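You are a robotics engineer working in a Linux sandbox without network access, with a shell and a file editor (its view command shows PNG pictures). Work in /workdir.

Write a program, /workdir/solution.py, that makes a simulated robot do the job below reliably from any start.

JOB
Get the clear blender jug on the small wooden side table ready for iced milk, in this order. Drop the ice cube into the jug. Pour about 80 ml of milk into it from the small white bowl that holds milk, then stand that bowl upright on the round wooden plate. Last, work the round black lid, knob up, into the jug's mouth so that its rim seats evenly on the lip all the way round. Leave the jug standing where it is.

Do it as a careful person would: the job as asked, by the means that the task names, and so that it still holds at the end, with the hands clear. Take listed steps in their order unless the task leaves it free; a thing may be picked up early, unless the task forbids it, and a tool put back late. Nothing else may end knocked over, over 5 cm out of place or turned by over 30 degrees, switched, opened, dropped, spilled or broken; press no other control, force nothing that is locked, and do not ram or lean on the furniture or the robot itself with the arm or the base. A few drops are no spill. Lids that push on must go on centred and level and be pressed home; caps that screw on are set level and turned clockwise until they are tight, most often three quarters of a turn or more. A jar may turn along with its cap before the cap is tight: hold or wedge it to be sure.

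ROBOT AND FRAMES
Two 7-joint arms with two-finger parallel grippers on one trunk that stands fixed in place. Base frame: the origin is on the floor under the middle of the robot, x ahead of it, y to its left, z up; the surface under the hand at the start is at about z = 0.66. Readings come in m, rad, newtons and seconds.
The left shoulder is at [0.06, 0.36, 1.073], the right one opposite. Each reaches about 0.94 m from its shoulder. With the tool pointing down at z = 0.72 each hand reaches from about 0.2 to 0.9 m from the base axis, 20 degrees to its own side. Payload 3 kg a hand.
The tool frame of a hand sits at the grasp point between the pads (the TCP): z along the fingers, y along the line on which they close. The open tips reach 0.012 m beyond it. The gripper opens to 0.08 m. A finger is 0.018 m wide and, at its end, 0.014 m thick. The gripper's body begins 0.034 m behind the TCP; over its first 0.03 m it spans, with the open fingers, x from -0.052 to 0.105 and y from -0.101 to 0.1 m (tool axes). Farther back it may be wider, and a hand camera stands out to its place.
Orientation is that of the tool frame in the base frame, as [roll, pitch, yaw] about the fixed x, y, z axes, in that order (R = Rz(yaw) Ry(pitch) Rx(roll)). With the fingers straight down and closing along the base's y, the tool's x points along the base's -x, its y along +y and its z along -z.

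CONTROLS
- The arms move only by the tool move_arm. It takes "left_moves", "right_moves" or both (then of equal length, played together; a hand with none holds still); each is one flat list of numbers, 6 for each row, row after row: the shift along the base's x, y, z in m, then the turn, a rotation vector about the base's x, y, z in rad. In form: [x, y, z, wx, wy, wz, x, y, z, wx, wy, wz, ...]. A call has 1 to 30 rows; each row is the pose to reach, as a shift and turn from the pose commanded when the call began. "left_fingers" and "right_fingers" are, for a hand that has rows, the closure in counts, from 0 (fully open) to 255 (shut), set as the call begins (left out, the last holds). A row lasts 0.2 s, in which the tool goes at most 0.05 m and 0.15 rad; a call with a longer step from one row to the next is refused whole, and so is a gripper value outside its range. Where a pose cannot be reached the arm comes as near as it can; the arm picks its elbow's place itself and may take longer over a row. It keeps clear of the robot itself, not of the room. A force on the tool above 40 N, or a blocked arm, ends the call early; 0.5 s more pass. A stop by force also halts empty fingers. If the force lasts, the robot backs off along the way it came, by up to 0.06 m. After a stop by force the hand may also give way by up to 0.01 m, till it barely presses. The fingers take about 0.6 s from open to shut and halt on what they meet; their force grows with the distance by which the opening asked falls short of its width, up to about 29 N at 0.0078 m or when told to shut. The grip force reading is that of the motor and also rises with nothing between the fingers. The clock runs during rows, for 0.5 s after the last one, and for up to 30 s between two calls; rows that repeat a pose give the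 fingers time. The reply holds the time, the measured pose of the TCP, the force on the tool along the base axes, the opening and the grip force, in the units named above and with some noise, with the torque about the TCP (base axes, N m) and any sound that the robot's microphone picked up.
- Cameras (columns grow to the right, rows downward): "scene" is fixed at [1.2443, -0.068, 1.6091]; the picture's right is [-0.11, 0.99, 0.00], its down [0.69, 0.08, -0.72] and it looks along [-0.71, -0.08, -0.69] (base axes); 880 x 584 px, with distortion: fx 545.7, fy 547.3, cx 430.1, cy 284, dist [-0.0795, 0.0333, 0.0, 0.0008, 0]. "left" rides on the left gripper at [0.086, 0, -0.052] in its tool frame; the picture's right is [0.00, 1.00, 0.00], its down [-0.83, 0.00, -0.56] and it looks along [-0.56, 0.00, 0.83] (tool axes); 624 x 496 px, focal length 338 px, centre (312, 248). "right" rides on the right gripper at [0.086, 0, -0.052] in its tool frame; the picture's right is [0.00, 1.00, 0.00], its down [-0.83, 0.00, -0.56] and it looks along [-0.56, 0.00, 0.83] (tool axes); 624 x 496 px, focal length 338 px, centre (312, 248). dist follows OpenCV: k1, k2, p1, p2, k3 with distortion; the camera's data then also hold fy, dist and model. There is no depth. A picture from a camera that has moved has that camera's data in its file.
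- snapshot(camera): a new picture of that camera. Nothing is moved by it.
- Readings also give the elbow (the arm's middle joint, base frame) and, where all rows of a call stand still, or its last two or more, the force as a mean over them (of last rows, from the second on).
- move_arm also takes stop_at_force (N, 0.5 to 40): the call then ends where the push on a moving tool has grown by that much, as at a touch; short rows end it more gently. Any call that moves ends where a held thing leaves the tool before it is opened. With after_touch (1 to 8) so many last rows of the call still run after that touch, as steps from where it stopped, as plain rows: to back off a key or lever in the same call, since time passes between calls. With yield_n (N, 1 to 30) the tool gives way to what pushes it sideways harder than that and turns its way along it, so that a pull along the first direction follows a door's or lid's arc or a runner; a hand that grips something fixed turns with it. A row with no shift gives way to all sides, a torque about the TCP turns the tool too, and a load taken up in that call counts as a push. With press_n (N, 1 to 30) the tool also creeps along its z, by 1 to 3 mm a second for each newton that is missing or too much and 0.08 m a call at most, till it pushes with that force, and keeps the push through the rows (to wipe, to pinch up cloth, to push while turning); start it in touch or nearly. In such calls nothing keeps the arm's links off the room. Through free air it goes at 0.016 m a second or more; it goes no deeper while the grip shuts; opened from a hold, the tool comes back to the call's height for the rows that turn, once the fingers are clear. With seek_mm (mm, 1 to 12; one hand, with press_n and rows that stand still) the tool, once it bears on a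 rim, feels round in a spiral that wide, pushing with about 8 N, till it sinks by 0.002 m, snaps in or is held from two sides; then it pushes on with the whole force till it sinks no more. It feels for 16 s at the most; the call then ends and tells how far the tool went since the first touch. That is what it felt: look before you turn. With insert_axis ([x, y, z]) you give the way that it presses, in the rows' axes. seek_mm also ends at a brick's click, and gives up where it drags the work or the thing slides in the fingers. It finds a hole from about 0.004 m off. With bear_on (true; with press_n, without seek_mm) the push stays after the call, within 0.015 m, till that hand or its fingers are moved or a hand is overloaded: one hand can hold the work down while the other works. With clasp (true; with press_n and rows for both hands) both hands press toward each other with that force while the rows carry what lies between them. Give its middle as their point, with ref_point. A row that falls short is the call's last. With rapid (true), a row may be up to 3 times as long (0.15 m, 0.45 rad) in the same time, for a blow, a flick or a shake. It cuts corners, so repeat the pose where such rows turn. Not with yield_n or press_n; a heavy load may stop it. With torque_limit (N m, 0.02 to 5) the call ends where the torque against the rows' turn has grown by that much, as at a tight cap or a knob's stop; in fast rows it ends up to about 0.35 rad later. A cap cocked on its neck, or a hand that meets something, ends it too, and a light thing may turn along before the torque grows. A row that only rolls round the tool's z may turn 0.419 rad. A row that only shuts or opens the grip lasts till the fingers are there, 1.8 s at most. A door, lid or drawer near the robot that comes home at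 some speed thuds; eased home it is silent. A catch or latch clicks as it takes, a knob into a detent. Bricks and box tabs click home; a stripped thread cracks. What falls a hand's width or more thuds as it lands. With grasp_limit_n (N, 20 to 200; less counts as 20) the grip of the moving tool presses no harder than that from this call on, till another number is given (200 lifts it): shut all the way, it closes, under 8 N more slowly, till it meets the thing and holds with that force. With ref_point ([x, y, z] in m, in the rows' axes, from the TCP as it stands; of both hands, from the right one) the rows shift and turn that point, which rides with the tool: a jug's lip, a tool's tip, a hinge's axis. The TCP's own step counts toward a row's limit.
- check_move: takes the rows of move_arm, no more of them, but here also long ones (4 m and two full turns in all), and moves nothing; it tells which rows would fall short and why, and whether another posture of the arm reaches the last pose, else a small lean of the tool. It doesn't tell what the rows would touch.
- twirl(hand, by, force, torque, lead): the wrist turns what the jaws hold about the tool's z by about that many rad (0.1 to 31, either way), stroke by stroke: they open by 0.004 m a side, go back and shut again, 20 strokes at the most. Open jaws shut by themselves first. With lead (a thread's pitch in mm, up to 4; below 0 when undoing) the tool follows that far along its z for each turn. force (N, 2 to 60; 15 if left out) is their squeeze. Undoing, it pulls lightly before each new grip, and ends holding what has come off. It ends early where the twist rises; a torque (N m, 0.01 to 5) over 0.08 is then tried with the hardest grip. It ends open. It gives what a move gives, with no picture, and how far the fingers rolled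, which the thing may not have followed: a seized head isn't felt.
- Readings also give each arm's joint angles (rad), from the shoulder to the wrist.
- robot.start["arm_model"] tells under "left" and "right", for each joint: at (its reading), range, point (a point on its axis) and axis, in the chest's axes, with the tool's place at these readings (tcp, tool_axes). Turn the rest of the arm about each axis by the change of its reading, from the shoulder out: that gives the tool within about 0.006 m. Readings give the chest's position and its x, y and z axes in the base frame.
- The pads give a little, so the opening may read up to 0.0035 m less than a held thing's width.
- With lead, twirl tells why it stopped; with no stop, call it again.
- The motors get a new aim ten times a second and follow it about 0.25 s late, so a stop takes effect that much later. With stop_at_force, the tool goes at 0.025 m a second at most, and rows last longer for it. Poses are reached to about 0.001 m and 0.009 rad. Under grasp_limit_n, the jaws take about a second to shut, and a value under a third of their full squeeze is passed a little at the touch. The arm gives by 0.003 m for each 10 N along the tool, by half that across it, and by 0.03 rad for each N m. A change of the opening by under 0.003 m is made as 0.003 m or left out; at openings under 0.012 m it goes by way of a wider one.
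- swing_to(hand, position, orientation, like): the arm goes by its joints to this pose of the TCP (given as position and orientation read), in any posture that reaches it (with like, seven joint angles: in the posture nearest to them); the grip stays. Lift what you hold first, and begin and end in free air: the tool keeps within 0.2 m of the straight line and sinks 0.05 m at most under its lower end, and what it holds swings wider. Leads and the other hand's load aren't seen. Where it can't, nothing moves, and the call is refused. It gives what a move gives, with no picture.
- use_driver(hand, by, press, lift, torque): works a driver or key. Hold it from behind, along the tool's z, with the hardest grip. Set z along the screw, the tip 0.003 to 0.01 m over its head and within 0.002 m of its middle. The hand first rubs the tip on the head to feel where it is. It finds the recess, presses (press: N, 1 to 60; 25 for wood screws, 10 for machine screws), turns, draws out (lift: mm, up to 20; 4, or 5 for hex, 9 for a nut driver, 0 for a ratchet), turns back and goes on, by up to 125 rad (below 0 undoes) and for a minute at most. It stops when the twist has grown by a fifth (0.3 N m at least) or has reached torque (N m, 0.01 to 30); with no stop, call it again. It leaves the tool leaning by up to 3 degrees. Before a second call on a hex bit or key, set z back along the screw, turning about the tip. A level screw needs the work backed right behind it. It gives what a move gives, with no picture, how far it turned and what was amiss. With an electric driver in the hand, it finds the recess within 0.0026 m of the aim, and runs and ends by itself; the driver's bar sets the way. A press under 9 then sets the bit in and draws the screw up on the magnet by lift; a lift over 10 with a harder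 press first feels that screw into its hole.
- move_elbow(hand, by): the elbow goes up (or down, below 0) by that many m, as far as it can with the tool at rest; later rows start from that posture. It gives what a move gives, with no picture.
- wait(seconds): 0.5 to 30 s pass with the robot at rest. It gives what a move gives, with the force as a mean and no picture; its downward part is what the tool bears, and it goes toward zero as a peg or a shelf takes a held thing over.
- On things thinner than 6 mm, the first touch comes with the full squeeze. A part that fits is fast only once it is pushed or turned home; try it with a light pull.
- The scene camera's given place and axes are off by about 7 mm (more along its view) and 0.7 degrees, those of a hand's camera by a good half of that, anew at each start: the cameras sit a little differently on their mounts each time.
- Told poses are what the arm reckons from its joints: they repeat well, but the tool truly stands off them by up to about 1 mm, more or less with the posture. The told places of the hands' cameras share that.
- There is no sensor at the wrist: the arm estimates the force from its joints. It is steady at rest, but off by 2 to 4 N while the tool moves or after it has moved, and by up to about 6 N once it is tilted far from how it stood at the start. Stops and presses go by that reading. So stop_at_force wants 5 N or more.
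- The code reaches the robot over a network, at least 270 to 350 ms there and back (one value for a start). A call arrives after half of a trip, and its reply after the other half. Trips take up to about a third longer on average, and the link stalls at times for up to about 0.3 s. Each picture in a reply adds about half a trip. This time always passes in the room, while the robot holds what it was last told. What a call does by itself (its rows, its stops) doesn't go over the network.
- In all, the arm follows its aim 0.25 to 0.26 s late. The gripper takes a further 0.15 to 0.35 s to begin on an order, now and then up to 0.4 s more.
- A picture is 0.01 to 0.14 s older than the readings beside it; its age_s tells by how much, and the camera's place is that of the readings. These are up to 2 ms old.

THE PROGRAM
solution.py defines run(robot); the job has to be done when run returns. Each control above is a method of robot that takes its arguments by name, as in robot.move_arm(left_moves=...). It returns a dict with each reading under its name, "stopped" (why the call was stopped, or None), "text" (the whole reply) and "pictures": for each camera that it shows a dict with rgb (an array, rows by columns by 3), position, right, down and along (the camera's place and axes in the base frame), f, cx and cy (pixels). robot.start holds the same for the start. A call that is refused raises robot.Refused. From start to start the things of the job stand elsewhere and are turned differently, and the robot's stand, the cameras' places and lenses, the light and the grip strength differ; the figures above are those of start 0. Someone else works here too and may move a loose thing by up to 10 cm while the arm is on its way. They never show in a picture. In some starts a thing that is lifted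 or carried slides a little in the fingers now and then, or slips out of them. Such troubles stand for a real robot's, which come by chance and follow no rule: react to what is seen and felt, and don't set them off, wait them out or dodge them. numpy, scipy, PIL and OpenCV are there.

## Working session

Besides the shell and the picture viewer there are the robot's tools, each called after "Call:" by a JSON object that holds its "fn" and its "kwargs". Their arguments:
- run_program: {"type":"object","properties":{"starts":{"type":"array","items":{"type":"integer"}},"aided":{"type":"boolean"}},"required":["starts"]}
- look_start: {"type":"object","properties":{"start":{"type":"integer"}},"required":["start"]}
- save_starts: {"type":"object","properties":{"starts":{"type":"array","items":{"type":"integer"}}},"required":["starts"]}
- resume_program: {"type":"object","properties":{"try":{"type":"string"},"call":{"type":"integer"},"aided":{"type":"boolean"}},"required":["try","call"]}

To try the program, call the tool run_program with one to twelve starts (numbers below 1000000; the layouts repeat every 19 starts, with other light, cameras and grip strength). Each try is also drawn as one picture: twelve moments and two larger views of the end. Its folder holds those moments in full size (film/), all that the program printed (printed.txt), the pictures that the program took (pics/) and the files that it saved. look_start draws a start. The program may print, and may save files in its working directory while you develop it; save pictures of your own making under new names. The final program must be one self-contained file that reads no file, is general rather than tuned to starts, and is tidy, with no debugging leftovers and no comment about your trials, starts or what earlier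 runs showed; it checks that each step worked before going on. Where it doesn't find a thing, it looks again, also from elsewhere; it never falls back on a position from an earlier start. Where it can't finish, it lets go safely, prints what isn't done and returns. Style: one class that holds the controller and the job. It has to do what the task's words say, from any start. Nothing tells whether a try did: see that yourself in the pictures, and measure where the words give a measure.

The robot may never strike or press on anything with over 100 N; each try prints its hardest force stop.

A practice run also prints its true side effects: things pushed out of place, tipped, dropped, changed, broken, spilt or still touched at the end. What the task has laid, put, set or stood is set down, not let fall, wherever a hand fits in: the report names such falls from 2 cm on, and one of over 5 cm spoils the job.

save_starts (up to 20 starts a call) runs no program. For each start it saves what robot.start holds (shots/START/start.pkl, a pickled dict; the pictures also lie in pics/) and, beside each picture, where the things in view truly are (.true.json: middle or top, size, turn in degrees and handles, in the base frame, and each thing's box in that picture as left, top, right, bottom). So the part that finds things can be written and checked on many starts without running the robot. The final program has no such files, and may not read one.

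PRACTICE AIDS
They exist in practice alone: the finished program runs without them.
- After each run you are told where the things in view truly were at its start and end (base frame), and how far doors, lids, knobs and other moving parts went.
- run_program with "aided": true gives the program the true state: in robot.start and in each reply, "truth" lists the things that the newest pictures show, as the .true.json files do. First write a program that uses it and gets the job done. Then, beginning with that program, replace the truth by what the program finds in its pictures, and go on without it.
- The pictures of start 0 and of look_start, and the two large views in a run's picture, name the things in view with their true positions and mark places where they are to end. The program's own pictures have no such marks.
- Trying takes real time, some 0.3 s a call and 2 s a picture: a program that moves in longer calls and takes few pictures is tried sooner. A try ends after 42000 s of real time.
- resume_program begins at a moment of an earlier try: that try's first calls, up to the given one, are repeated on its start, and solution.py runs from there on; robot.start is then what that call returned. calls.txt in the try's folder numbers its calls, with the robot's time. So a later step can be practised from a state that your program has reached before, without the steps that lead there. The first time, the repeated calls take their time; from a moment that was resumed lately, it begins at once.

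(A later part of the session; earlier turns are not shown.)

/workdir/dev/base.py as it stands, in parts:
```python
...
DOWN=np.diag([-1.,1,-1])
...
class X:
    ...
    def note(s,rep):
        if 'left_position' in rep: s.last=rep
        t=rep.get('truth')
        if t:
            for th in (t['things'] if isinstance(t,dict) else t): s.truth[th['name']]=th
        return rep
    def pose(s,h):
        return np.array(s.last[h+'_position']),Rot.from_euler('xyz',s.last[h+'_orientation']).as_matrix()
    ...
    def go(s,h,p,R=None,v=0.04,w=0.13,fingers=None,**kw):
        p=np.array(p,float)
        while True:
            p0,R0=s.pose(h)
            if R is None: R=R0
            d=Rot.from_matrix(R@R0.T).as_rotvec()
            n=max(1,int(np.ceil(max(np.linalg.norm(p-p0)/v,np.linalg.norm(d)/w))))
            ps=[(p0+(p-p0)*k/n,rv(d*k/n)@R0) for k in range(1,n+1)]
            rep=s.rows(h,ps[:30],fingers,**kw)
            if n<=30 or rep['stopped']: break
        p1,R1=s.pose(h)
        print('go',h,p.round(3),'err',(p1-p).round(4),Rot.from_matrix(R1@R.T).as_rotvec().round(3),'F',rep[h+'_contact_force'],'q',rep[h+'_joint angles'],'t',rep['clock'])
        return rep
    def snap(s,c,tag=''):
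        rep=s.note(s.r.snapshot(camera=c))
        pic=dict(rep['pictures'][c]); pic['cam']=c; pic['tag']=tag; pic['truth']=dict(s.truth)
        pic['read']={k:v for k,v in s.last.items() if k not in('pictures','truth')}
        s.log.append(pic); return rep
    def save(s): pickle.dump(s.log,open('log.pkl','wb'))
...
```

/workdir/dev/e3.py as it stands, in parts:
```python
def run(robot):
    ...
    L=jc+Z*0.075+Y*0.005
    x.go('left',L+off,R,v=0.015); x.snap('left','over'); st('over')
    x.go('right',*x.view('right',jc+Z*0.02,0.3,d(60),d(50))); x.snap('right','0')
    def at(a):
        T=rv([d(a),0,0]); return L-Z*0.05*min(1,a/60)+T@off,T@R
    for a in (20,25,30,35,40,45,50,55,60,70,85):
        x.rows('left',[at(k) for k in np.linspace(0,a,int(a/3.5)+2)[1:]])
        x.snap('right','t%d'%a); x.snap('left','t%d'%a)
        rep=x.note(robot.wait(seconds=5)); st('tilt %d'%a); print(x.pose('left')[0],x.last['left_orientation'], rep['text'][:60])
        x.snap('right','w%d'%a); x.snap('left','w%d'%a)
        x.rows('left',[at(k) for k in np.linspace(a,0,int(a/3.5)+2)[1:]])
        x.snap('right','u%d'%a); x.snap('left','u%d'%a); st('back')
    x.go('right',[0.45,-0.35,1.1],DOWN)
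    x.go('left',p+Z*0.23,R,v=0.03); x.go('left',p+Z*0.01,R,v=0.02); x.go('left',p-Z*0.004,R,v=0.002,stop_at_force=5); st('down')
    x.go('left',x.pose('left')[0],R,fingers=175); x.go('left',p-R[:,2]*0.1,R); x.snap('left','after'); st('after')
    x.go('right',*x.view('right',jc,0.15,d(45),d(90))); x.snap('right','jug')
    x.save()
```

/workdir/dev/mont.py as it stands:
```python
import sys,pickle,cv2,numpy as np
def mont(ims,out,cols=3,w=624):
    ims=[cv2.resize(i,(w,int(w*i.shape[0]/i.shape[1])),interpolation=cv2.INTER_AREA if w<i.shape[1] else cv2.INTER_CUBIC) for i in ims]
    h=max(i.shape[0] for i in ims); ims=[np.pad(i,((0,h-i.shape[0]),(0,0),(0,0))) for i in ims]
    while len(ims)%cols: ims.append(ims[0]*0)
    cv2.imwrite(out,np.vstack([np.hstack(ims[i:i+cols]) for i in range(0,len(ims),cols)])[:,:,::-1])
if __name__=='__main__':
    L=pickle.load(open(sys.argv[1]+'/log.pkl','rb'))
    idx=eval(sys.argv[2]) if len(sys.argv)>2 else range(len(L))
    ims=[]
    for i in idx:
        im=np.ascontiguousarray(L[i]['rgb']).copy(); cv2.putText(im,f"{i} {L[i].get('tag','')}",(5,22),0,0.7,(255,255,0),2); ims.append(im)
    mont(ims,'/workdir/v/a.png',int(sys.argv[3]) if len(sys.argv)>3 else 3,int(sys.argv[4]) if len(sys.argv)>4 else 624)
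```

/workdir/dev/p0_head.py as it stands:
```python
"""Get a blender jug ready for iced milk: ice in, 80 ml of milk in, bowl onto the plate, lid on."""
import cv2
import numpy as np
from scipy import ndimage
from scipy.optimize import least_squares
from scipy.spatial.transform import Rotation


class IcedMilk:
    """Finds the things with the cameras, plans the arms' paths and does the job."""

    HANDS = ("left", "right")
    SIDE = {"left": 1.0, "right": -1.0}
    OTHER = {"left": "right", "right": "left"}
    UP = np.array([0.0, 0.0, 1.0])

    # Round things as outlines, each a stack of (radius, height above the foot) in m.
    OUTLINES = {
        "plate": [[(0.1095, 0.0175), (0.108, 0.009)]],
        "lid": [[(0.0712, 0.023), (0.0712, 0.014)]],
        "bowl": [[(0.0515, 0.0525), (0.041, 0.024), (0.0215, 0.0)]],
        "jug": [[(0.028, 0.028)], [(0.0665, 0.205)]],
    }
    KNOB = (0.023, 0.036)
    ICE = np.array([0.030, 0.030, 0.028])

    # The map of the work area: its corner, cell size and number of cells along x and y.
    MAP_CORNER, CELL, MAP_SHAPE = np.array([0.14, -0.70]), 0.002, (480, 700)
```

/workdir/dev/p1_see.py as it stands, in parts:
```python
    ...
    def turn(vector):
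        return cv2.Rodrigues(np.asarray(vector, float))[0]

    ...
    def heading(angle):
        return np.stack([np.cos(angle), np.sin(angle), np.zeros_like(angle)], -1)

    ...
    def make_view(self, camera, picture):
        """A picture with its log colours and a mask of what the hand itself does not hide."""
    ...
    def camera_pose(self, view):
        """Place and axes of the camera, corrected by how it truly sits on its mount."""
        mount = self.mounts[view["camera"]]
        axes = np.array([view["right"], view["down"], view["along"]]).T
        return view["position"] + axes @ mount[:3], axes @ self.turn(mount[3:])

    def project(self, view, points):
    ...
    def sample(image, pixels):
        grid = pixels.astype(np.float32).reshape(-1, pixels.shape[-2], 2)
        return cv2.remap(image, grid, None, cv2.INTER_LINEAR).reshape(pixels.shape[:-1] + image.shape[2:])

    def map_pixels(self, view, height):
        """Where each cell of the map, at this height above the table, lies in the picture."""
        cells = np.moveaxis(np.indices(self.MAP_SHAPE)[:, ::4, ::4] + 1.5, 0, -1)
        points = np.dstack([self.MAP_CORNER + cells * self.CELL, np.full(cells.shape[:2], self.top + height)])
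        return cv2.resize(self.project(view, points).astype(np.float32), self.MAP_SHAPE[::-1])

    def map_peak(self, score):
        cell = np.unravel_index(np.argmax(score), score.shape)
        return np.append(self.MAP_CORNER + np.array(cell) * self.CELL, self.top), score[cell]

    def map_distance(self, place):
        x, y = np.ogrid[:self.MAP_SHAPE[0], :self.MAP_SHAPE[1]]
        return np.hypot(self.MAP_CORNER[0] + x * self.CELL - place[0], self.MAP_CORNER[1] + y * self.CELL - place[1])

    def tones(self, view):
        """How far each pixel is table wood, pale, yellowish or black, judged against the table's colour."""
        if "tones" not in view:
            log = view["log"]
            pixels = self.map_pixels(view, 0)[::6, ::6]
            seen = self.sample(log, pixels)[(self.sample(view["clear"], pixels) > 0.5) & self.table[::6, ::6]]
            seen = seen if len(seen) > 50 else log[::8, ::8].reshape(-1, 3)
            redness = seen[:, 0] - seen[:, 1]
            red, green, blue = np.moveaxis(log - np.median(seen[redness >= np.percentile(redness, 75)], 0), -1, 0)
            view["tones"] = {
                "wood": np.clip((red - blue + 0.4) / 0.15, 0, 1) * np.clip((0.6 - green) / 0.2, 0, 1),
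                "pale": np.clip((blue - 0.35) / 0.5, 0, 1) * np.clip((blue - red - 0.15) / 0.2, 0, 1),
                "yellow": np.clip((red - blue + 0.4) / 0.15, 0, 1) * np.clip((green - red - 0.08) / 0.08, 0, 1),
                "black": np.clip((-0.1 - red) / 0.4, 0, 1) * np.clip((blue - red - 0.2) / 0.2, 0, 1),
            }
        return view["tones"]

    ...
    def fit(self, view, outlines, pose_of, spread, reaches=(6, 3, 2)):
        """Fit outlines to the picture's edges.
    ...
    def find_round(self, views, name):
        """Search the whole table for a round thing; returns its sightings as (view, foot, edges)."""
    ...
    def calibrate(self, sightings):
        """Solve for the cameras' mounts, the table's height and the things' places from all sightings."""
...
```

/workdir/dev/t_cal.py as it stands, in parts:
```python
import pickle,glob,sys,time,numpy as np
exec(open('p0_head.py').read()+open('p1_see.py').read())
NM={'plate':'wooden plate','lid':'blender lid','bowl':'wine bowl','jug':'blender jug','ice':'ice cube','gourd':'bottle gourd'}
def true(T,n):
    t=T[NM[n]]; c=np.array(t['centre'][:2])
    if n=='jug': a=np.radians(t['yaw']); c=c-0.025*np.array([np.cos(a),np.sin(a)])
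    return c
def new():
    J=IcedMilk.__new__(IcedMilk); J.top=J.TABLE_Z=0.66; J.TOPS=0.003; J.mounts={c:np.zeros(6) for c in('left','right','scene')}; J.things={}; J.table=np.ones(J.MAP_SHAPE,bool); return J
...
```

```bash
cd /workdir/dev; python3 - <<'EOF'
s=open('p0_head.py').read()
a=s.index('        "plate"'); b=s.index('    }\n')
s=s[:a]+'''        "plate": [[(0.1103, 0.0173)]],
        "lid": [[(0.0722, 0.023), (0.072, 0.017)]],
        "bowl": [[(0.0523, 0.0527), (0.0413, 0.0243), (0.0214, 0.0)]],
        "jug": [[(0.0292, 0.0272)], [(0.068, 0.2062)]],
'''+s[b:]
open('p0_head.py','w').write(s)
s=open('p1_see.py').read()
s=s.replace("redness = seen[:, 0] - seen[:, 1]\n","redness = (seen[:, 0] - seen[:, 1]) * (seen[:, 1] - seen[:, 2] > -0.1)\n")
open('p1_see.py','w').write(s)
EOF
cat > p2_see.py <<'EOF'
    # ------------------------------------------------------------------ table, gourd, handle, ice

    def tone_map(self, views, tone, height):
        """The mean of a tone over the views that show each cell, at this height above the table."""
        total, count = 0, 0.2
        for view in views:
            pixels = self.map_pixels(view, height)
            clear = self.sample(view["clear"], pixels)
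            total, count = total + clear * self.sample(self.tones(view)[tone], pixels), count + clear
        return total / count

    def find_table(self, views):
        """The cells of the map that the table top covers."""
        wood = (self.tone_map(views, "wood", 0) > 0.6).astype(np.uint8)
        count, labels, stats, _ = cv2.connectedComponentsWithStats(
            cv2.morphologyEx(wood, cv2.MORPH_OPEN, np.ones((9, 9))))
        if count < 2:
            return np.ones(self.MAP_SHAPE, bool)
        main = labels == 1 + np.argmax(stats[1:, cv2.CC_STAT_AREA])
        linked, _ = ndimage.label(self.tone_map(views, "wood", 0) > 0.25)
        top = (labels > 0) & (linked == np.median(linked[main]))
        corners = cv2.boxPoints(cv2.minAreaRect(cv2.findNonZero(top.astype(np.uint8))))
        return cv2.fillConvexPoly(np.zeros_like(wood), np.round(corners).astype(np.int32), 1) > 0

    def find_gourd(self, views):
        """Where the tall yellowish gourd stands, or None."""
        score = 0
        for radius, height in ((0.08, 0.06), (0.07, 0.09), (0.04, 0.155)):
            disc = cv2.getStructuringElement(cv2.MORPH_ELLIPSE, (int(radius / self.CELL) * 2 + 1,) * 2)
            score = score + cv2.filter2D(self.tone_map(views, "yellow", height) ** 2, -1, disc / disc.sum()) / 3
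        foot, strength = self.map_peak(score * self.table * (self.map_distance(self.things["plate"]) > 0.14))
        self.dbg = strength
        return foot if strength > 0.15 else None

    def find_handle(self, views):
        """The direction in which the jug's black handle points."""
        angles = np.radians(np.arange(0, 360, 2.0))
        points = self.things["jug"] + np.array([r * self.heading(angles) + z * self.UP for r, z in self.HANDLE])
        beside = 0.02 * self.heading(angles + np.pi / 2)
        score = 0
        for view in views:
            on, left, right = (self.project(view, points + shift * beside) for shift in (0, -1, 1))
            black = self.tones(view)["black"]
            contrast = self.sample(black, on) - (self.sample(black, left) + self.sample(black, right)) / 2
            score = score + (contrast * self.sample(view["clear"], on)).mean(0)
        self.dbg = score
        return angles[np.argmax(ndimage.gaussian_filter1d(score, 1.5, mode="wrap"))]

    def ice_map(self, view):
        """For each cell: how much it looks like a small pale thing on a darker ground, and whether it shows."""
        pixels = self.map_pixels(view, self.ICE[2] / 2)
        blue = self.sample(view["log"][..., 2], pixels)
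        core = cv2.blur(cv2.erode(blue, np.ones((5, 5))), (7, 7))
        smooth = cv2.blur(blue, (5, 5))
        around = np.round(self.heading(np.arange(12) * np.pi / 6)[:, :2] * 0.036 / self.CELL).astype(int)
        ground = np.sort([np.roll(smooth, shift, (0, 1)) for shift in around], 0)[8]
        pale = cv2.blur(self.sample(self.tones(view)["pale"], pixels), (11, 11))
        return np.clip((core - ground) / 0.8, 0, 1) * pale, self.sample(view["clear"], pixels)

    def fit_ice(self, views, foot):
        """Match the cube's outline near foot; returns its foot, its turn and how well it matches."""
        corners = (np.indices((2, 2, 2)).reshape(3, -1).T - (0.5, 0.5, 0)) * self.ICE * 0.96
        patches = []
        for view in views:
            pixels = self.project(view, foot + 2.2 * corners - (0, 0, 0.6 * self.ICE[2]))
            low, high = pixels.min(0), pixels.max(0)
            grid = np.dstack(np.meshgrid(*np.linspace(low, high, 48).T))
            patches.append((view, grid, (self.sample(self.tones(view)["pale"], grid) - 0.5)
                            * self.sample(view["clear"], grid), (high - low).mean() / 48))

        def match(x, y, angle):
            points = foot + (x, y, 0) + corners @ self.turn(angle * self.UP).T
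            total = area = 0
            for view, grid, pale, soft in patches:
                hull = cv2.convexHull(self.project(view, points).astype(np.float32))[:, 0]
                normals = (np.roll(hull, -1, 0) - hull)[:, ::-1] * (-1, 1)
                normals /= np.linalg.norm(normals, axis=1, keepdims=True) + 1e-9
                inside = np.clip((grid @ normals.T - (hull * normals).sum(1)).min(-1) / (2 * soft) + 0.5, 0, 1)
                total, area = total + (inside * pale).sum(), area + inside.sum()
            return total, 2 * total / (area + 1e-6)

        angle = max(np.radians(np.arange(0, 90, 10)), key=lambda a: match(0, 0, a)[0])
        simplex = (0, 0, angle) + np.vstack([np.zeros(3), np.diag([0.004, 0.004, 0.3])])
        x, y, angle = minimize(lambda v: -match(*v)[0], simplex[0], method="Nelder-Mead",
                               options={"initial_simplex": simplex, "maxfev": 90}).x
        return foot + (x, y, 0), angle, match(x, y, angle)[1]

    def find_ice(self, views):
        """Search the table for the ice cube; returns its foot and turn, or None."""
        maps = [self.ice_map(view) for view in views]
        score = sum(s * shown for s, shown in maps) / (sum(shown for _, shown in maps) + 0.15 * len(views))
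        for name, radius in (("jug", 0.058), ("bowl", 0.045), ("lid", 0.075), ("gourd", 0.07), ("plate", 0.0)):
            if name in self.things:
                score = score * (self.map_distance(self.things[name]) >= radius)
        foot, strength = self.map_peak(cv2.GaussianBlur(score, (0, 0), 2) * self.table)
        self.dbg = (strength,)
        if strength < 0.3:
            return None
        near = self.map_distance(foot) < 0.005
        plain = [view for view, (s, shown) in zip(views, maps) if (s * shown)[near].max() > 0.9 * strength]
        foot, angle, match = self.fit_ice(plain, foot)
        self.dbg = (strength, match, (score * self.table)[self.map_distance(foot) > 0.03].max())
        return (foot, angle) if match > 0.4 else None

EOF
sed -i 's/import least_squares/import least_squares, minimize/; s/^    KNOB = .*/&\n    HANDLE = ((0.085, 0.078), (0.105, 0.09), (0.11, 0.11), (0.11, 0.135), (0.11, 0.16), (0.1, 0.172), (0.082, 0.176))/' p0_head.py
sed -i "s/open('p1_see.py').read())/open('p1_see.py').read()+open('p2_see.py').read())/" t_cal.py
cat > t_all.py <<'EOF'
from t_cal import *
from mont import mont
ims=[]
for s in range(19):
    L=pickle.load(open(glob.glob(f'../runs/0[01][90]_start{s}/log.pkl')[0],'rb')); T=L[-1]['truth']
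    J=new(); t=time.time(); V=[J.make_view(p['cam'],p) for p in L[:6]]
    J.table=J.find_table(V)
    S={n:J.find_round(V,n) for n in J.OUTLINES}
    r=J.calibrate({n:v for n,v in S.items() if v})
    J.table=J.find_table(V); ij=np.argwhere(J.table); 
    g=J.find_gourd(V); gs=J.dbg
    if g is not None: J.things['gourd']=g
    h=(np.degrees(J.find_handle(V))-T['blender jug']['yaw']+180)%360-180; hs=J.dbg; k=np.argmax(hs); h2=np.roll(hs,-k)[10:-10].max()
    J.things['ice'],a=J.find_ice(V); a=(np.degrees(a)-T['ice cube']['yaw']+45)%90-45
    print(s,' '.join('%.1f'%(1000*np.linalg.norm(J.things[n][:2]-true(T,n))) if NM[n] in T else '-' for n in J.things),'top %.4f'%J.top,'tab',np.ptp(ij,axis=0)*2,'g %.2f h %d %.1f/%.1f ice %d'%(gs,h,hs.max(),h2,a),np.round(J.dbg,2),'%.1fs'%(time.time()-t))
EOF
python3 t_all.py
```

```text
0 3.7 4.7 1.5 1.0 11.7 1.8 top 0.6585 tab [594 712] g 0.50 h -1 2.7/0.8 ice 0 [0.53 0.88 0.27] 3.2s
1 0.4 1.7 1.6 0.8 8.2 0.8 top 0.6594 tab [592 712] g 0.56 h 0 2.9/0.7 ice 3 [0.75 0.79 0.34] 3.1s
2 2.1 2.0 0.8 1.6 6.7 1.2 top 0.6601 tab [594 714] g 0.53 h 2 1.8/0.6 ice 2 [0.82 0.83 0.26] 3.2s
3 1.7 1.8 0.8 0.2 81.4 0.2 top 0.6621 tab [678 714] g 0.22 h 0 2.8/0.6 ice -1 [0.7  0.64 0.3 ] 3.1s
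4 2.1 2.9 2.4 1.7 32.0 1.8 top 0.6594 tab [598 718] g 0.38 h 0 3.0/0.5 ice 0 [0.66 0.79 0.33] 3.1s
5 2.9 2.6 1.9 1.9 26.1 0.7 top 0.6584 tab [592 714] g 0.45 h 0 1.6/0.8 ice 0 [0.54 0.84 0.33] 3.1s
6 3.1 4.1 1.0 0.6 18.8 1.3 top 0.6572 tab [600 712] g 0.39 h 0 2.0/0.7 ice 0 [0.49 0.87 0.18] 3.1s
7 2.1 4.3 1.3 0.4 8.5 1.3 top 0.6608 tab [644 714] g 0.54 h 2 1.9/0.9 ice 1 [0.51 0.82 0.3 ] 3.0s
8 1.7 2.4 1.1 0.6 12.4 0.5 top 0.6599 tab [590 712] g 0.42 h 1 2.7/0.8 ice 1 [0.73 0.9  0.31] 3.1s
9 1.3 1.8 1.8 0.5 22.4 0.3 top 0.6585 tab [590 710] g 0.47 h 0 1.6/0.4 ice 0 [0.77 0.87 0.32] 3.0s
10 1.5 2.6 1.2 1.1 18.1 1.4 top 0.6599 tab [618 718] g 0.60 h 1 3.2/0.8 ice 1 [0.64 0.77 0.25] 3.1s
11 1.1 1.0 1.1 0.7 13.0 0.6 top 0.6605 tab [598 714] g 0.49 h -3 1.0/0.6 ice 0 [0.68 0.77 0.18] 3.1s
12 0.5 1.2 1.3 1.9 16.1 1.1 top 0.6605 tab [598 716] g 0.42 h 1 2.1/0.4 ice -1 [0.61 0.82 0.26] 3.0s
13 0.7 1.5 0.7 0.4 24.3 0.6 top 0.6597 tab [640 888] g 0.41 h 0 1.0/0.9 ice 2 [0.84 0.85 0.39] 3.1s
14 0.3 1.4 0.4 1.0 13.4 0.8 top 0.6599 tab [594 712] g 0.51 h -2 0.7/0.5 ice 0 [0.78 0.82 0.29] 3.0s
15 2.5 2.6 2.7 2.3 45.9 0.6 top 0.6562 tab [590 710] g 0.41 h 1 2.0/0.6 ice 2 [0.72 0.81 0.34] 3.0s
16 0.7 0.5 1.4 1.2 0.8 top 0.6603 tab [608 716] g 0.15 h -1 3.4/0.4 ice 0 [0.64 0.75 0.28] 3.0s
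17 2.2 5.0 1.3 1.1 20.1 1.4 top 0.6586 tab [590 720] g 0.38 h 1 1.6/0.7 ice -1 [0.63 0.86 0.31] 3.0s
18 2.9 2.9 1.4 0.7 37.4 0.7 top 0.6590 tab [598 714] g 0.37 h -1 2.7/0.8 ice 0 [0.58 0.77 0.31] 3.0s
```

```bash
cd /workdir/dev; sed -i "s/^        print('go',h/        if np.linalg.norm(p1-p)>0.004: print('go',h/" base.py; cat > e7.py <<'EOF'
def run(robot):
    x=X(robot)
    try: body(x,robot)
    finally: x.save()
def body(x,robot):
    d=np.radians; Z=np.array([0,0,1.]); h='right'
    def jug():
        j=x.truth['blender jug']; jc=np.array(j['centre'])-0.025*np.array([np.cos(d(j['yaw'])),np.sin(d(j['yaw'])),0]); jc[2]=0.865; return jc
    def st(tag):
        l=x.last; t=x.truth['blender lid']; print('#',tag,l[h+'_position'],'w',l[h+'_width'],'F',l[h+'_contact_force'],l[h+'_ft_torque'],t['centre'],t['tilt'],jug()[:2].round(4),x.truth['blender jug']['tilt'],[(k,l[k]) for k in l if k not in robot.start and 'allow' not in k])
    l=np.array(x.truth['blender lid']['centre']); l[2]=0.66+0.0425
    x.go(h,l+Z*0.06,DOWN); x.snap(h,'hover'); x.go(h,l,DOWN,v=0.01); x.snap(h,'at'); st('at'); x.go(h,l,DOWN,fingers=255); st('shut')
    x.go(h,l+Z*0.25,DOWN); st('up'); x.snap(h,'up')
    for off in (0,0.003,0.006):
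        j=jug()+Z*0.0425+[0,off,0]
        x.go(h,j+Z*0.03,DOWN); x.go(h,j+Z*0.004,DOWN,v=0.01); st('over %g'%off)
        for dz in (2,6,9,12,15):
            rep=x.go(h,j-Z*dz/1000,DOWN,v=0.001,stop_at_force=15); st(dz)
            if rep['stopped']: break
        rep=x.note(robot.move_arm(right_moves=[0.]*6*8,press_n=25)); st('press')
        x.snap(h,'in')
        x.go(h,j+Z*0.03,DOWN,v=0.003); st('out')
EOF
cat base.py e7.py > ../solution.py
```

```text
(no output)
```

Call:
{"fn": "run_program", "kwargs": {"starts": [0], "aided": true}}

```text
start 0: the program ran to its end; ended at 67 s after 37 calls; force stops 0; side effects: blender jug was pushed out of place; blender lid is still touched; picture: runs/011_start0/film.png
truly, at the start (base frame, m): ice cube middle [0.576, -0.34, 0.674], turned 16.0 degrees; blender jug middle [0.41, -0.051, 0.763], turned -17.0 degrees; wine bowl middle [0.709, 0.147, 0.687], turned -43.0 degrees; wooden plate middle [0.735, -0.315, 0.669], turned -10.0 degrees; blender lid middle [0.465, -0.352, 0.679], turned 86.0 degrees
truly, at the end (base frame, m): ice cube middle [0.576, -0.34, 0.674], turned 16.0 degrees; blender jug middle [0.398, -0.044, 0.795], turned -17.0 degrees; wine bowl middle [0.709, 0.147, 0.687], turned -43.0 degrees; wooden plate middle [0.735, -0.315, 0.669], turned -10.0 degrees; blender lid middle [0.379, -0.037, 0.905], turned 86.0 degrees; bottle gourd middle [0.75, -0.064, 0.765], turned 90.0 degrees
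.6, 0.2, -7.3] [0.0, 0.08, 0.17] [0.384, -0.042, 0.889] 1 [ 0.3811 -0.0427] 1 []
# 2 [0.384, -0.0413, 0.9059] w 0.051 F [-1.4, -0.7, -8.0] [0.17, -0.12, 0.21] [0.384, -0.042, 0.883] 1 [ 0.3822 -0.0423] 1 []
# 6 [0.3839, -0.0419, 0.9011] w 0.051 F [-1.9, 0.9, -7.2] [0.06, -0.15, 0.34] [0.383, -0.042, 0.879] 1 [ 0.3821 -0.0427] 1 []
# 9 [0.384, -0.0418, 0.8987] w 0.051 F [-1.4, 0.8, -8.7] [0.04, -0.01, 0.2] [0.384, -0.042, 0.876] 1 [ 0.3811 -0.0427] 1 []
# 12 [0.3837, -0.0419, 0.8955] w 0.051 F [-2.0, 1.0, -9.5] [0.02, -0.14, 0.06] [0.383, -0.042, 0.873] 1 [ 0.3811 -0.0427] 1 []
# 15 [0.3851, -0.0419, 0.8956] w 0.051 F [-2.2, -2.0, -0.5] [-0.28, -0.17, 0.05] [0.385, -0.042, 0.873] 1 [ 0.3821 -0.0427] 1 []
# press [0.3852, -0.0407, 0.8953] w 0.051 F [-6.2, -4.4, 17.0] [-0.46, -0.17, -0.05] [0.385, -0.041, 0.873] 1 [ 0.3821 -0.0417] 1 [('left_mean force', [1.63, -0.87, -0.21]), ('right_mean force', [-6.13, -4.27, 16.14])]
go right [ 0.384 -0.042  0.938] err [-0.0008 -0.0006 -0.0085] [ 0.009  0.005 -0.001] F [-1.0, 0.9, -9.1] q [0.34, -0.052, 0.436, 2.541, 0.052, 0.646, 0.735] t 49.2
# out [0.3833, -0.0423, 0.929] w 0.051 F [-1.0, 0.9, -9.1] [-0.11, -0.15, -0.02] [0.383, -0.043, 0.906] 1 [ 0.3801 -0.0427] 1 []
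# over 0.006 [0.3796, -0.0361, 0.9117] w 0.051 F [-1.1, 1.7, -7.6] [-0.09, 0.12, 0.06] [0.379, -0.037, 0.889] 1 [ 0.3761 -0.0367] 1 []
# 2 [0.3805, -0.0362, 0.9056] w 0.051 F [-1.2, 1.7, -7.6] [-0.24, 0.0, 0.03] [0.38, -0.037, 0.883] 1 [ 0.3771 -0.0367] 1 []
# 6 [0.3805, -0.0369, 0.901] w 0.051 F [-2.9, 1.1, -8.4] [-0.08, -0.24, 0.04] [0.38, -0.037, 0.878] 2 [ 0.3771 -0.0377] 2 []
# 9 [0.3799, -0.0367, 0.8986] w 0.051 F [-1.1, 0.8, -7.6] [-0.01, -0.01, 0.03] [0.379, -0.037, 0.876] 2 [ 0.3761 -0.0377] 2 []
# 12 [0.3797, -0.037, 0.8959] w 0.051 F [-1.3, -0.1, -6.0] [-0.09, -0.12, 0.04] [0.379, -0.037, 0.873] 2 [ 0.3761 -0.0377] 2 []
# 15 [0.3804, -0.0366, 0.8961] w 0.051 F [-2.6, -0.5, 2.7] [-0.2, -0.13, 0.05] [0.38, -0.037, 0.873] 2 [ 0.3761 -0.0377] 2 []
# press [0.3807, -0.0359, 0.8959] w 0.051 F [-5.6, -1.4, 17.1] [-0.34, -0.03, -0.04] [0.38, -0.036, 0.873] 2 [ 0.3761 -0.0367] 2 [('left_mean force', [1.43, -0.82, 0.37]), ('right_mean force', [-5.16, -1.36, 15.71])]
go right [ 0.38  -0.037  0.938] err [-0.0003 -0.0007 -0.0094] [ 0.011  0.007 -0.   ] F [-0.9, 0.5, -7.5] q [0.346, -0.047, 0.445, 2.539, 0.054, 0.644, 0.747] t 67.3
# out [0.3798, -0.0374, 0.9281] w 0.051 F [-0.9, 0.5, -7.5] [0.14, -0.05, 0.02] [0.379, -0.037, 0.905] 2 [ 0.3741 -0.0367] 2 []
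```

```bash
cd /workdir; head -8 runs/011_start0/printed.txt; python3 dev/mont.py runs/011_start0 "range(4)" 4 468
```

```text
# at [0.4655, -0.3521, 0.702] w 0.08 F [-2.6, 0.4, -0.2] [-0.13, -0.15, 0.14] [0.465, -0.352, 0.679] 0 [ 0.3861 -0.0437] 0 []
# shut [0.4654, -0.3521, 0.7021] w 0.051 F [-2.2, 0.8, 0.2] [-0.14, -0.1, 0.15] [0.465, -0.352, 0.68] 0 [ 0.3861 -0.0437] 0 []
# up [0.4644, -0.3524, 0.953] w 0.051 F [-0.7, 1.3, -0.6] [-0.03, -0.15, 0.14] [0.464, -0.352, 0.93] 0 [ 0.3861 -0.0437] 0 []
# over 0 [0.3868, -0.0442, 0.9118] w 0.051 F [-1.2, -0.4, -1.5] [0.05, -0.13, 0.24] [0.387, -0.044, 0.889] 0 [ 0.3861 -0.0437] 0 []
# 2 [0.3862, -0.044, 0.9057] w 0.051 F [-3.1, 0.3, 0.4] [-0.08, -0.25, 0.16] [0.386, -0.044, 0.883] 0 [ 0.3861 -0.0437] 0 []
# 6 [0.3858, -0.0433, 0.9013] w 0.051 F [-1.0, 0.3, -0.7] [0.08, -0.14, 0.06] [0.386, -0.044, 0.879] 0 [ 0.3861 -0.0437] 0 []
# 9 [0.3861, -0.0432, 0.8988] w 0.051 F [-0.4, 1.2, -1.3] [-0.08, -0.03, 0.21] [0.386, -0.044, 0.876] 0 [ 0.3861 -0.0437] 0 []
# 12 [0.3862, -0.0438, 0.896] w 0.051 F [1.3, 1.8, -2.1] [0.14, 0.24, 0.11] [0.386, -0.044, 0.873] 0 [ 0.3861 -0.0437] 0 []
```

View /workdir/v/a.png

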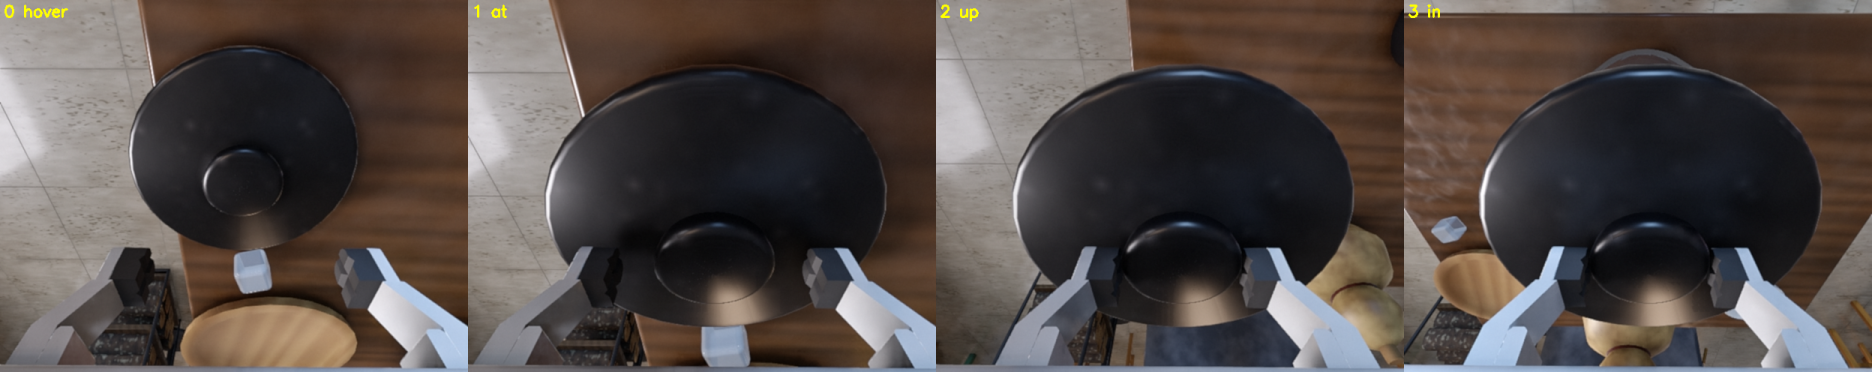

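```bash
cd /workdir; sed -n 9,14p runs/011_start0/printed.txt | cut -c1-260; cd dev; python3 - <<'EOF'
s=open('e7.py').read()
s=s.replace("for off in (0,0.003,0.006):","for off in [{465:0.003,402:0.005,434:0.008}[round(l[0]*1000)]]:").replace("(2,6,9,12,15)","(16,)").replace("stop_at_force=15","stop_at_force=8")
s=s.replace("rep=x.note(robot.move_arm(right_moves=[0.]*6*8,press_n=25)); st('press')","rep=x.note(robot.move_arm(right_moves=[0.]*6*8,press_n=25,seek_mm=8)); st('press'); print(rep['stopped'],rep['text'].split('clock')[0],rep['text'].split('chest axes')[1][70:])")
s=s.replace("x.go(h,j+Z*0.03,DOWN,v=0.003); st('out')","x.go(h,x.pose(h)[0],fingers=0); x.go(h,j+Z*0.03,DOWN); st('out')")
s=s.replace("x.snap(h,'hover'); ","").replace("x.snap(h,'at'); st('at'); ","").replace("; st('shut')","").replace("; st('up'); x.snap(h,'up')","")
open('e7b.py','w').write(s)
EOF
cat base.py e7b.py > ../solution.py
```

```text
# 15 [0.3863, -0.0439, 0.8958] w 0.051 F [-2.6, -0.9, 10.7] [-0.43, 0.26, 0.07] [0.386, -0.044, 0.873] 0 [ 0.3861 -0.0437] 0 []
# press [0.3868, -0.0437, 0.8948] w 0.051 F [-4.3, -5.3, 24.3] [-0.33, 0.03, 0.11] [0.386, -0.044, 0.872] 0 [ 0.3861 -0.0437] 0 [('left_mean force', [1.77, -0.83, -0.41]), ('right_mean force', [-3.88, -4.64, 22.76])]
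go right [ 0.386 -0.044  0.938] err [-0.0005 -0.0002 -0.0096] [0.004 0.002 0.002] F [-2.7, 2.2, -9.1] q [0.339, -0.047, 0.433, 2.541, 0.04, 0.642, 0.738] t 31.1
# out [0.3856, -0.0439, 0.9279] w 0.051 F [-2.7, 2.2, -9.1] [-0.26, -0.06, -0.06] [0.385, -0.044, 0.905] 0 [ 0.3841 -0.0447] 0 []
# over 0.003 [0.384, -0.042, 0.9113] w 0.051 F [-0.6, 0.2, -7.3] [0.0, 0.08, 0.17] [0.384, -0.042, 0.889] 1 [ 0.3811 -0.0427] 1 []
# 2 [0.384, -0.0413, 0.9059] w 0.051 F [-1.4, -0.7, -8.0] [0.17, -0.12, 0.21] [0.384, -0.042, 0.883] 1 [ 0.3822 -0.0423] 1 []
```

Call:
{"fn": "run_program", "kwargs": {"starts": [0,1,4], "aided": true}}

```text
start 0: the program ran to its end; ended at 41 s after 11 calls; force stops 0; side effects: none; picture: runs/012_start0/film.png
truly, at the start (base frame, m): ice cube middle [0.576, -0.34, 0.674], turned 16.0 degrees; blender jug middle [0.41, -0.051, 0.763], turned -17.0 degrees; wine bowl middle [0.709, 0.147, 0.687], turned -43.0 degrees; wooden plate middle [0.735, -0.315, 0.669], turned -10.0 degrees; blender lid middle [0.465, -0.352, 0.679], turned 86.0 degrees
truly, at the end (base frame, m): ice cube middle [0.576, -0.34, 0.674], turned 16.0 degrees; blender jug middle [0.411, -0.052, 0.763], turned -15.0 degrees; wine bowl middle [0.709, 0.147, 0.687], turned -43.0 degrees; wooden plate middle [0.735, -0.315, 0.669], turned -10.0 degrees; blender lid middle [0.387, -0.045, 0.873], turned 89.0 degrees; bottle gourd middle [0.75, -0.064, 0.765], turned 90.0 degrees
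# over 0.003 [0.3857, -0.0398, 0.9108] w 0.051 F [-2.8, 0.5, -0.2] [-0.07, -0.34, 0.02] [0.385, -0.04, 0.888] 0 [ 0.3861 -0.0437] 0 []
STOP stopped in row 20 (right hand): the force on the tool changed by as much as was asked; the commanded pose now lies on the row's line, as far along as the tool got
go right [ 0.386 -0.041  0.892] err [0.0003 0.0002 0.005 ] [0.006 0.    0.006] F [-1.7, 0.4, 0.8] q [0.335, 0.044, 0.436, 2.545, -0.028, 0.553, 0.789] t 19.9
# 16 [0.3864, -0.0405, 0.8965] w 0.051 F [-1.7, 0.4, 0.8] [-0.11, -0.19, 0.11] [0.386, -0.041, 0.873] 1 [ 0.3861 -0.0437] 0 [('stopped in row 20 (right hand)', "the force on the tool changed by as much as was asked; the commanded pose now lies on the row's line, as far along as the tool got")]
# press [0.3889, -0.0438, 0.8964] w 0.051 F [-4.1, 0.8, 6.1] [0.04, -0.41, 0.16] [0.388, -0.044, 0.873] 1 [ 0.3879 -0.0445] 1 [('left_mean force', [1.17, -0.72, 0.08]), ('right_mean force', [-1.54, -1.33, 7.29]), ('the right tool went since the first touch', [0.0025, -0.0036, -0.0002])]
None  
# out [0.3861, -0.0418, 0.9345] w 0.08 F [-0.5, -0.4, -0.1] [0.1, -0.19, 0.15] [0.387, -0.045, 0.873] 1 [ 0.3869 -0.0455] 0 []

start 1: the program ran to its end; ended at 39 s after 11 calls; force stops 0; side effects: none; picture: runs/012_start1/film.png
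truly, at the start (base frame, m): ice cube middle [0.316, -0.019, 0.674], turned -35.0 degrees; blender jug middle [0.456, -0.001, 0.763], turned 178.0 degrees; wine bowl middle [0.492, 0.206, 0.687], turned -79.0 degrees; wooden plate middle [0.629, -0.323, 0.669], turned 86.0 degrees; blender lid middle [0.402, -0.334, 0.679], turned -97.0 degrees; bottle gourd middle [0.7, 0.038, 0.765], turned 90.0 degrees
truly, at the end (base frame, m): ice cube middle [0.316, -0.019, 0.674], turned -35.0 degrees; blender jug middle [0.458, -0.003, 0.763], turned -179.0 degrees; wine bowl middle [0.492, 0.206, 0.687], turned -79.0 degrees; wooden plate middle [0.629, -0.323, 0.669], turned 86.0 degrees; blender lid middle [0.483, -0.003, 0.875], turned -94.0 degrees; bottle gourd middle [0.7, 0.038, 0.765], turned 90.0 degrees
# over 0.005 [0.4807, 0.0031, 0.9112] w 0.0505 F [-0.3, 0.5, 0.7] [-0.06, -0.08, 0.12] [0.481, 0.003, 0.888] 0 [ 0.481  -0.0019] 0 []
STOP stopped in row 16 (right hand): the force on the tool changed by as much as was asked; the commanded pose now lies on the row's line, as far along as the tool got
go right [0.481 0.003 0.892] err [ 0.0003 -0.0007  0.0098] [ 0.007 -0.007  0.002] F [-0.9, -1.9, 1.9] q [0.262, 0.293, 0.449, 2.201, -0.201, 0.674, 0.848] t 17.5
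# 16 [0.4813, 0.0024, 0.9013] w 0.0505 F [-0.9, -1.9, 1.9] [0.11, -0.07, 0.13] [0.481, 0.002, 0.878] 1 [ 0.481  -0.0019] 0 [('stopped in row 16 (right hand)', "the force on the tool changed by as much as was asked; the commanded pose now lies on the row's line, as far along as the tool got")]
# press [0.4867, 0.0002, 0.8991] w 0.0505 F [-3.4, 1.9, 6.4] [0.45, 0.13, 0.19] [0.487, 0.001, 0.876] 1 [ 0.485 -0.002] 1 [('left_mean force', [-0.74, -0.56, 0.15]), ('right_mean force', [-0.89, -1.22, 7.42]), ('the right tool went since the first touch', [0.0053, -0.0023, -0.0022])]
None  
# out [0.4808, 0.0016, 0.9348] w 0.0794 F [0.3, 0.2, -1.3] [0.07, -0.01, -0.03] [0.483, -0.003, 0.875] 2 [ 0.483  -0.0026] 0 []

start 4: the program ran to its end; ended at 25 s after 11 calls; force stops 0; side effects: none; picture: runs/012_start4/film.png
truly, at the start (base frame, m): ice cube middle [0.511, -0.182, 0.674], turned -137.0 degrees; blender jug middle [0.42, -0.008, 0.763], turned -84.0 degrees; wine bowl middle [0.68, 0.235, 0.687], turned -75.0 degrees; wooden plate middle [0.846, -0.195, 0.669], turned 13.0 degrees; blender lid middle [0.434, -0.303, 0.679], turned 101.0 degrees; bottle gourd middle [0.767, 0.07, 0.765], turned 90.0 degrees
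truly, at the end (base frame, m): ice cube middle [0.511, -0.182, 0.674], turned -137.0 degrees; blender jug middle [0.421, -0.008, 0.763], turned -83.0 degrees; wine bowl middle [0.68, 0.235, 0.687], turned -75.0 degrees; wooden plate middle [0.846, -0.195, 0.669], turned 13.0 degrees; blender lid middle [0.418, 0.019, 0.872], turned 103.0 degrees; bottle gourd middle [0.767, 0.07, 0.765], turned 90.0 degrees
# over 0.008 [0.4177, 0.0247, 0.9122] w 0.0499 F [-1.7, -0.4, 0.8] [0.11, -0.24, -0.01] [0.418, 0.024, 0.89] 0 [0.4174 0.0169] 0 []
STOP stopped in row 11 (right hand): the force on the tool changed by as much as was asked; the commanded pose now lies on the row's line, as far along as the tool got
go right [0.417 0.025 0.892] err [0.0007 0.001  0.0151] [ 0.008  0.002 -0.002] F [-2.4, -1.7, 2.2] q [0.346, 0.208, 0.471, 2.304, -0.145, 0.653, 0.925] t 16.4
# 16 [0.4181, 0.0259, 0.9066] w 0.0499 F [-2.4, -1.7, 2.2] [0.27, -0.2, 0.06] [0.418, 0.026, 0.884] 0 [0.4174 0.0169] 0 [('stopped in row 11 (right hand)', "the force on the tool changed by as much as was asked; the commanded pose now lies on the row's line, as far along as the tool got")]
# press [0.418, 0.0193, 0.894] w 0.0499 F [-4.2, -1.3, 2.4] [0.06, -0.25, 0.02] [0.417, 0.019, 0.872] 0 [0.418  0.0168] 0 [('left_mean force', [0.31, -0.43, -0.74]), ('right_mean force', [-3.13, -2.76, 10.05]), ('the right tool went since the first touch', [-0.0001, -0.0057, -0.0121]), ('stopped in row 8 (right hand)', 'it sank and bears again, or is held from two sides; the commanded pose is now the measured one')]
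stopped in row 8 (right hand): it sank and bears again, or is held from two sides; the commanded pose is now the measured one   (right hand): it sank and bears again, or is held from two sides; the commanded pose is now the measured one
# out [0.4172, 0.0246, 0.9374] w 0.08 F [-1.7, 0.9, -3.3] [0.07, -0.25, 0.08] [0.418, 0.019, 0.872] 0 [0.418  0.0168] 0 []
```

```bash
cd /workdir; sed -n 36,42p runs/008_start0/calls.txt; printf 'def run(robot):\n    pass\n' > solution.py
```

```text
36 53.5 s move_arm
37 55.1 s move_arm
38 56.2 s move_arm
39 57.7 s move_arm
40 59.2 s move_arm
41 60.4 s move_arm
42 61.9 s move_arm
```

Call:
{"fn": "resume_program", "kwargs": {"try": "008_start0", "call": 40}}

```text
start 0: the program ran to its end; ended at 59 s after 0 calls; force stops 0; side effects: none; picture: runs/013_start0/film.png
truly, at the start (base frame, m): ice cube middle [0.576, -0.34, 0.674], turned 16.0 degrees; blender jug middle [0.41, -0.051, 0.763], turned -17.0 degrees; wine bowl middle [0.709, 0.147, 0.687], turned -43.0 degrees; wooden plate middle [0.735, -0.315, 0.669], turned -10.0 degrees; blender lid middle [0.465, -0.352, 0.679], turned 86.0 degrees
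truly, at the end (base frame, m): ice cube middle [0.576, -0.34, 0.674], turned 16.0 degrees; blender jug middle [0.41, -0.051, 0.763], turned -17.0 degrees; wine bowl middle [0.742, 0.156, 0.687], turned 22.0 degrees; wooden plate middle [0.735, -0.315, 0.669], turned -10.0 degrees; blender lid middle [0.465, -0.352, 0.679], turned 86.0 degrees; bottle gourd middle [0.75, -0.064, 0.765], turned 90.0 degrees
```

```bash
cd /workdir/dev; cat > t_milk.py <<'EOF'
from t_cal import *
from mont import mont
D=pickle.load(open('cal.pkl','rb'))
L0=pickle.load(open('../runs/009_start0/log.pkl','rb'))
J=new(); V=[J.make_view(p['cam'],p) for p in L0[:7]]; J.table=J.find_table(V); J.TOPS=1e-4
J.calibrate({n:J.find_round(V,n) for n in J.OUTLINES}); print(J.mounts['left'].round(4))
L=pickle.load(open('../runs/005_start0/log.pkl','rb')); L2=pickle.load(open('../runs/002_start0/log.pkl','rb'))
def tool(p): r=p['read']; return np.array(r['left_position']),Rotation.from_euler('xyz',r['left_orientation']).as_matrix()
p0,R0=tool(L[2]); rel=(R0.T@(np.array([0.709,0.147,0.66])-p0),R0.T)
ims=[]
for k,p in enumerate([L2[1],L2[2]]+L[:19]):
    v=J.make_view('left',p); tp,tR=tool(p)
    foot,ax=(np.array([0.709,0.147,0.66]),np.eye(3)) if k<4 else (tp+tR@rel[0],tR@rel[1])
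    c=foot+ax[:,2]*0.04
    def po(x): T=J.turn(ax@[x[3],x[4],0]); return c+x[:3]+T@(foot-c),T@ax
    x,sh,e=J.fit(v,J.OUTLINES['bowl'],po,[0.005]*3+[0.1]*2,(16,8,4,2)); foot,ax=po(x)
    if k>=4: rel=(tR.T@(foot-tp),tR.T@ax)
    cam,_=J.camera_pose(v); a0=np.arctan2(*((foot-cam)@ax)[1::-1])
    z=np.arange(0.056,0.008,-0.00025); r=np.interp(z,[0.008,0.0255,0.0527,0.056],[0.020,0.0389,0.0493,0.0506])
    P=r[:,None,None]*J.heading(a0+np.radians(np.arange(-120,120,0.5)))+z[:,None,None]*J.UP
    im=J.sample(v['rgb'],J.project(v,foot+P@ax.T)).astype('f'); m=np.median(im); im=np.clip((im-m)*2.5+128,0,255).astype('u1')
    for zz in range(10,56,5): y=int((56-zz)*4); cv2.line(im,(0,y),(14,y),(255,0,0)); cv2.putText(im,str(zz),(15,y+4),0,0.35,(255,255,0))
    cv2.putText(im,p['tag'],(50,180),0,0.6,(255,255,0),2)
    print(p['tag'],round(sh,2),foot.round(4),np.degrees(ax[:2,2]).round(1))
    if p['tag'] not in('shut','lift','w15','u15','w20','w30'): ims.append(im)
mont(ims,'../v/a.png',3,480)
EOF
python3 t_milk.py
```

```text
[ 0.0016 -0.0012 -0.0039 -0.0029  0.0048  0.0008]
 0.88 [0.7082 0.1465 0.6579] [-0.2  0.4]
 0.98 [0.7086 0.1468 0.658 ] [-0.5  0.1]
top 1.0 [0.7082 0.1461 0.6578] [0.1 0.8]
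pre 0.89 [0.7086 0.1456 0.6581] [-0.4  0.6]
shut 0.7 [0.7093 0.1467 0.6589] [0.  0.5]
lift 0.65 [0.7096 0.1462 0.6868] [0.1 0. ]
over 0.66 [0.6008 0.4115 0.7446] [0.2 0.3]
w15 0.62 [0.601  0.4247 0.7602] [  0.2 -14.9]
u15 0.65 [0.6001 0.4117 0.744 ] [0.3 0.3]
w20 0.63 [0.6    0.4274 0.7659] [  0.4 -19.6]
u20 0.62 [0.6014 0.4124 0.7445] [ 0.4 -0.1]
w25 0.62 [0.6004 0.4297 0.7719] [  0.1 -24.1]
u25 0.66 [0.5998 0.412  0.7426] [2.2 0.1]
w30 0.62 [0.6003 0.4323 0.7772] [  2.6 -28.1]
u30 0.63 [0.5995 0.4115 0.7433] [2.4 0.3]
w35 0.68 [0.6003 0.4351 0.7839] [  2.2 -32.7]
u35 0.67 [0.5992 0.411  0.7426] [2.3 0.1]
w40 0.63 [0.6005 0.4354 0.7901] [  2.7 -36.7]
u40 0.64 [0.6001 0.412  0.7432] [3.3 0.2]
w45 0.64 [0.5996 0.4358 0.7959] [  5.3 -39.5]
u45 0.62 [0.601  0.4123 0.7429] [4.5 1. ]
```

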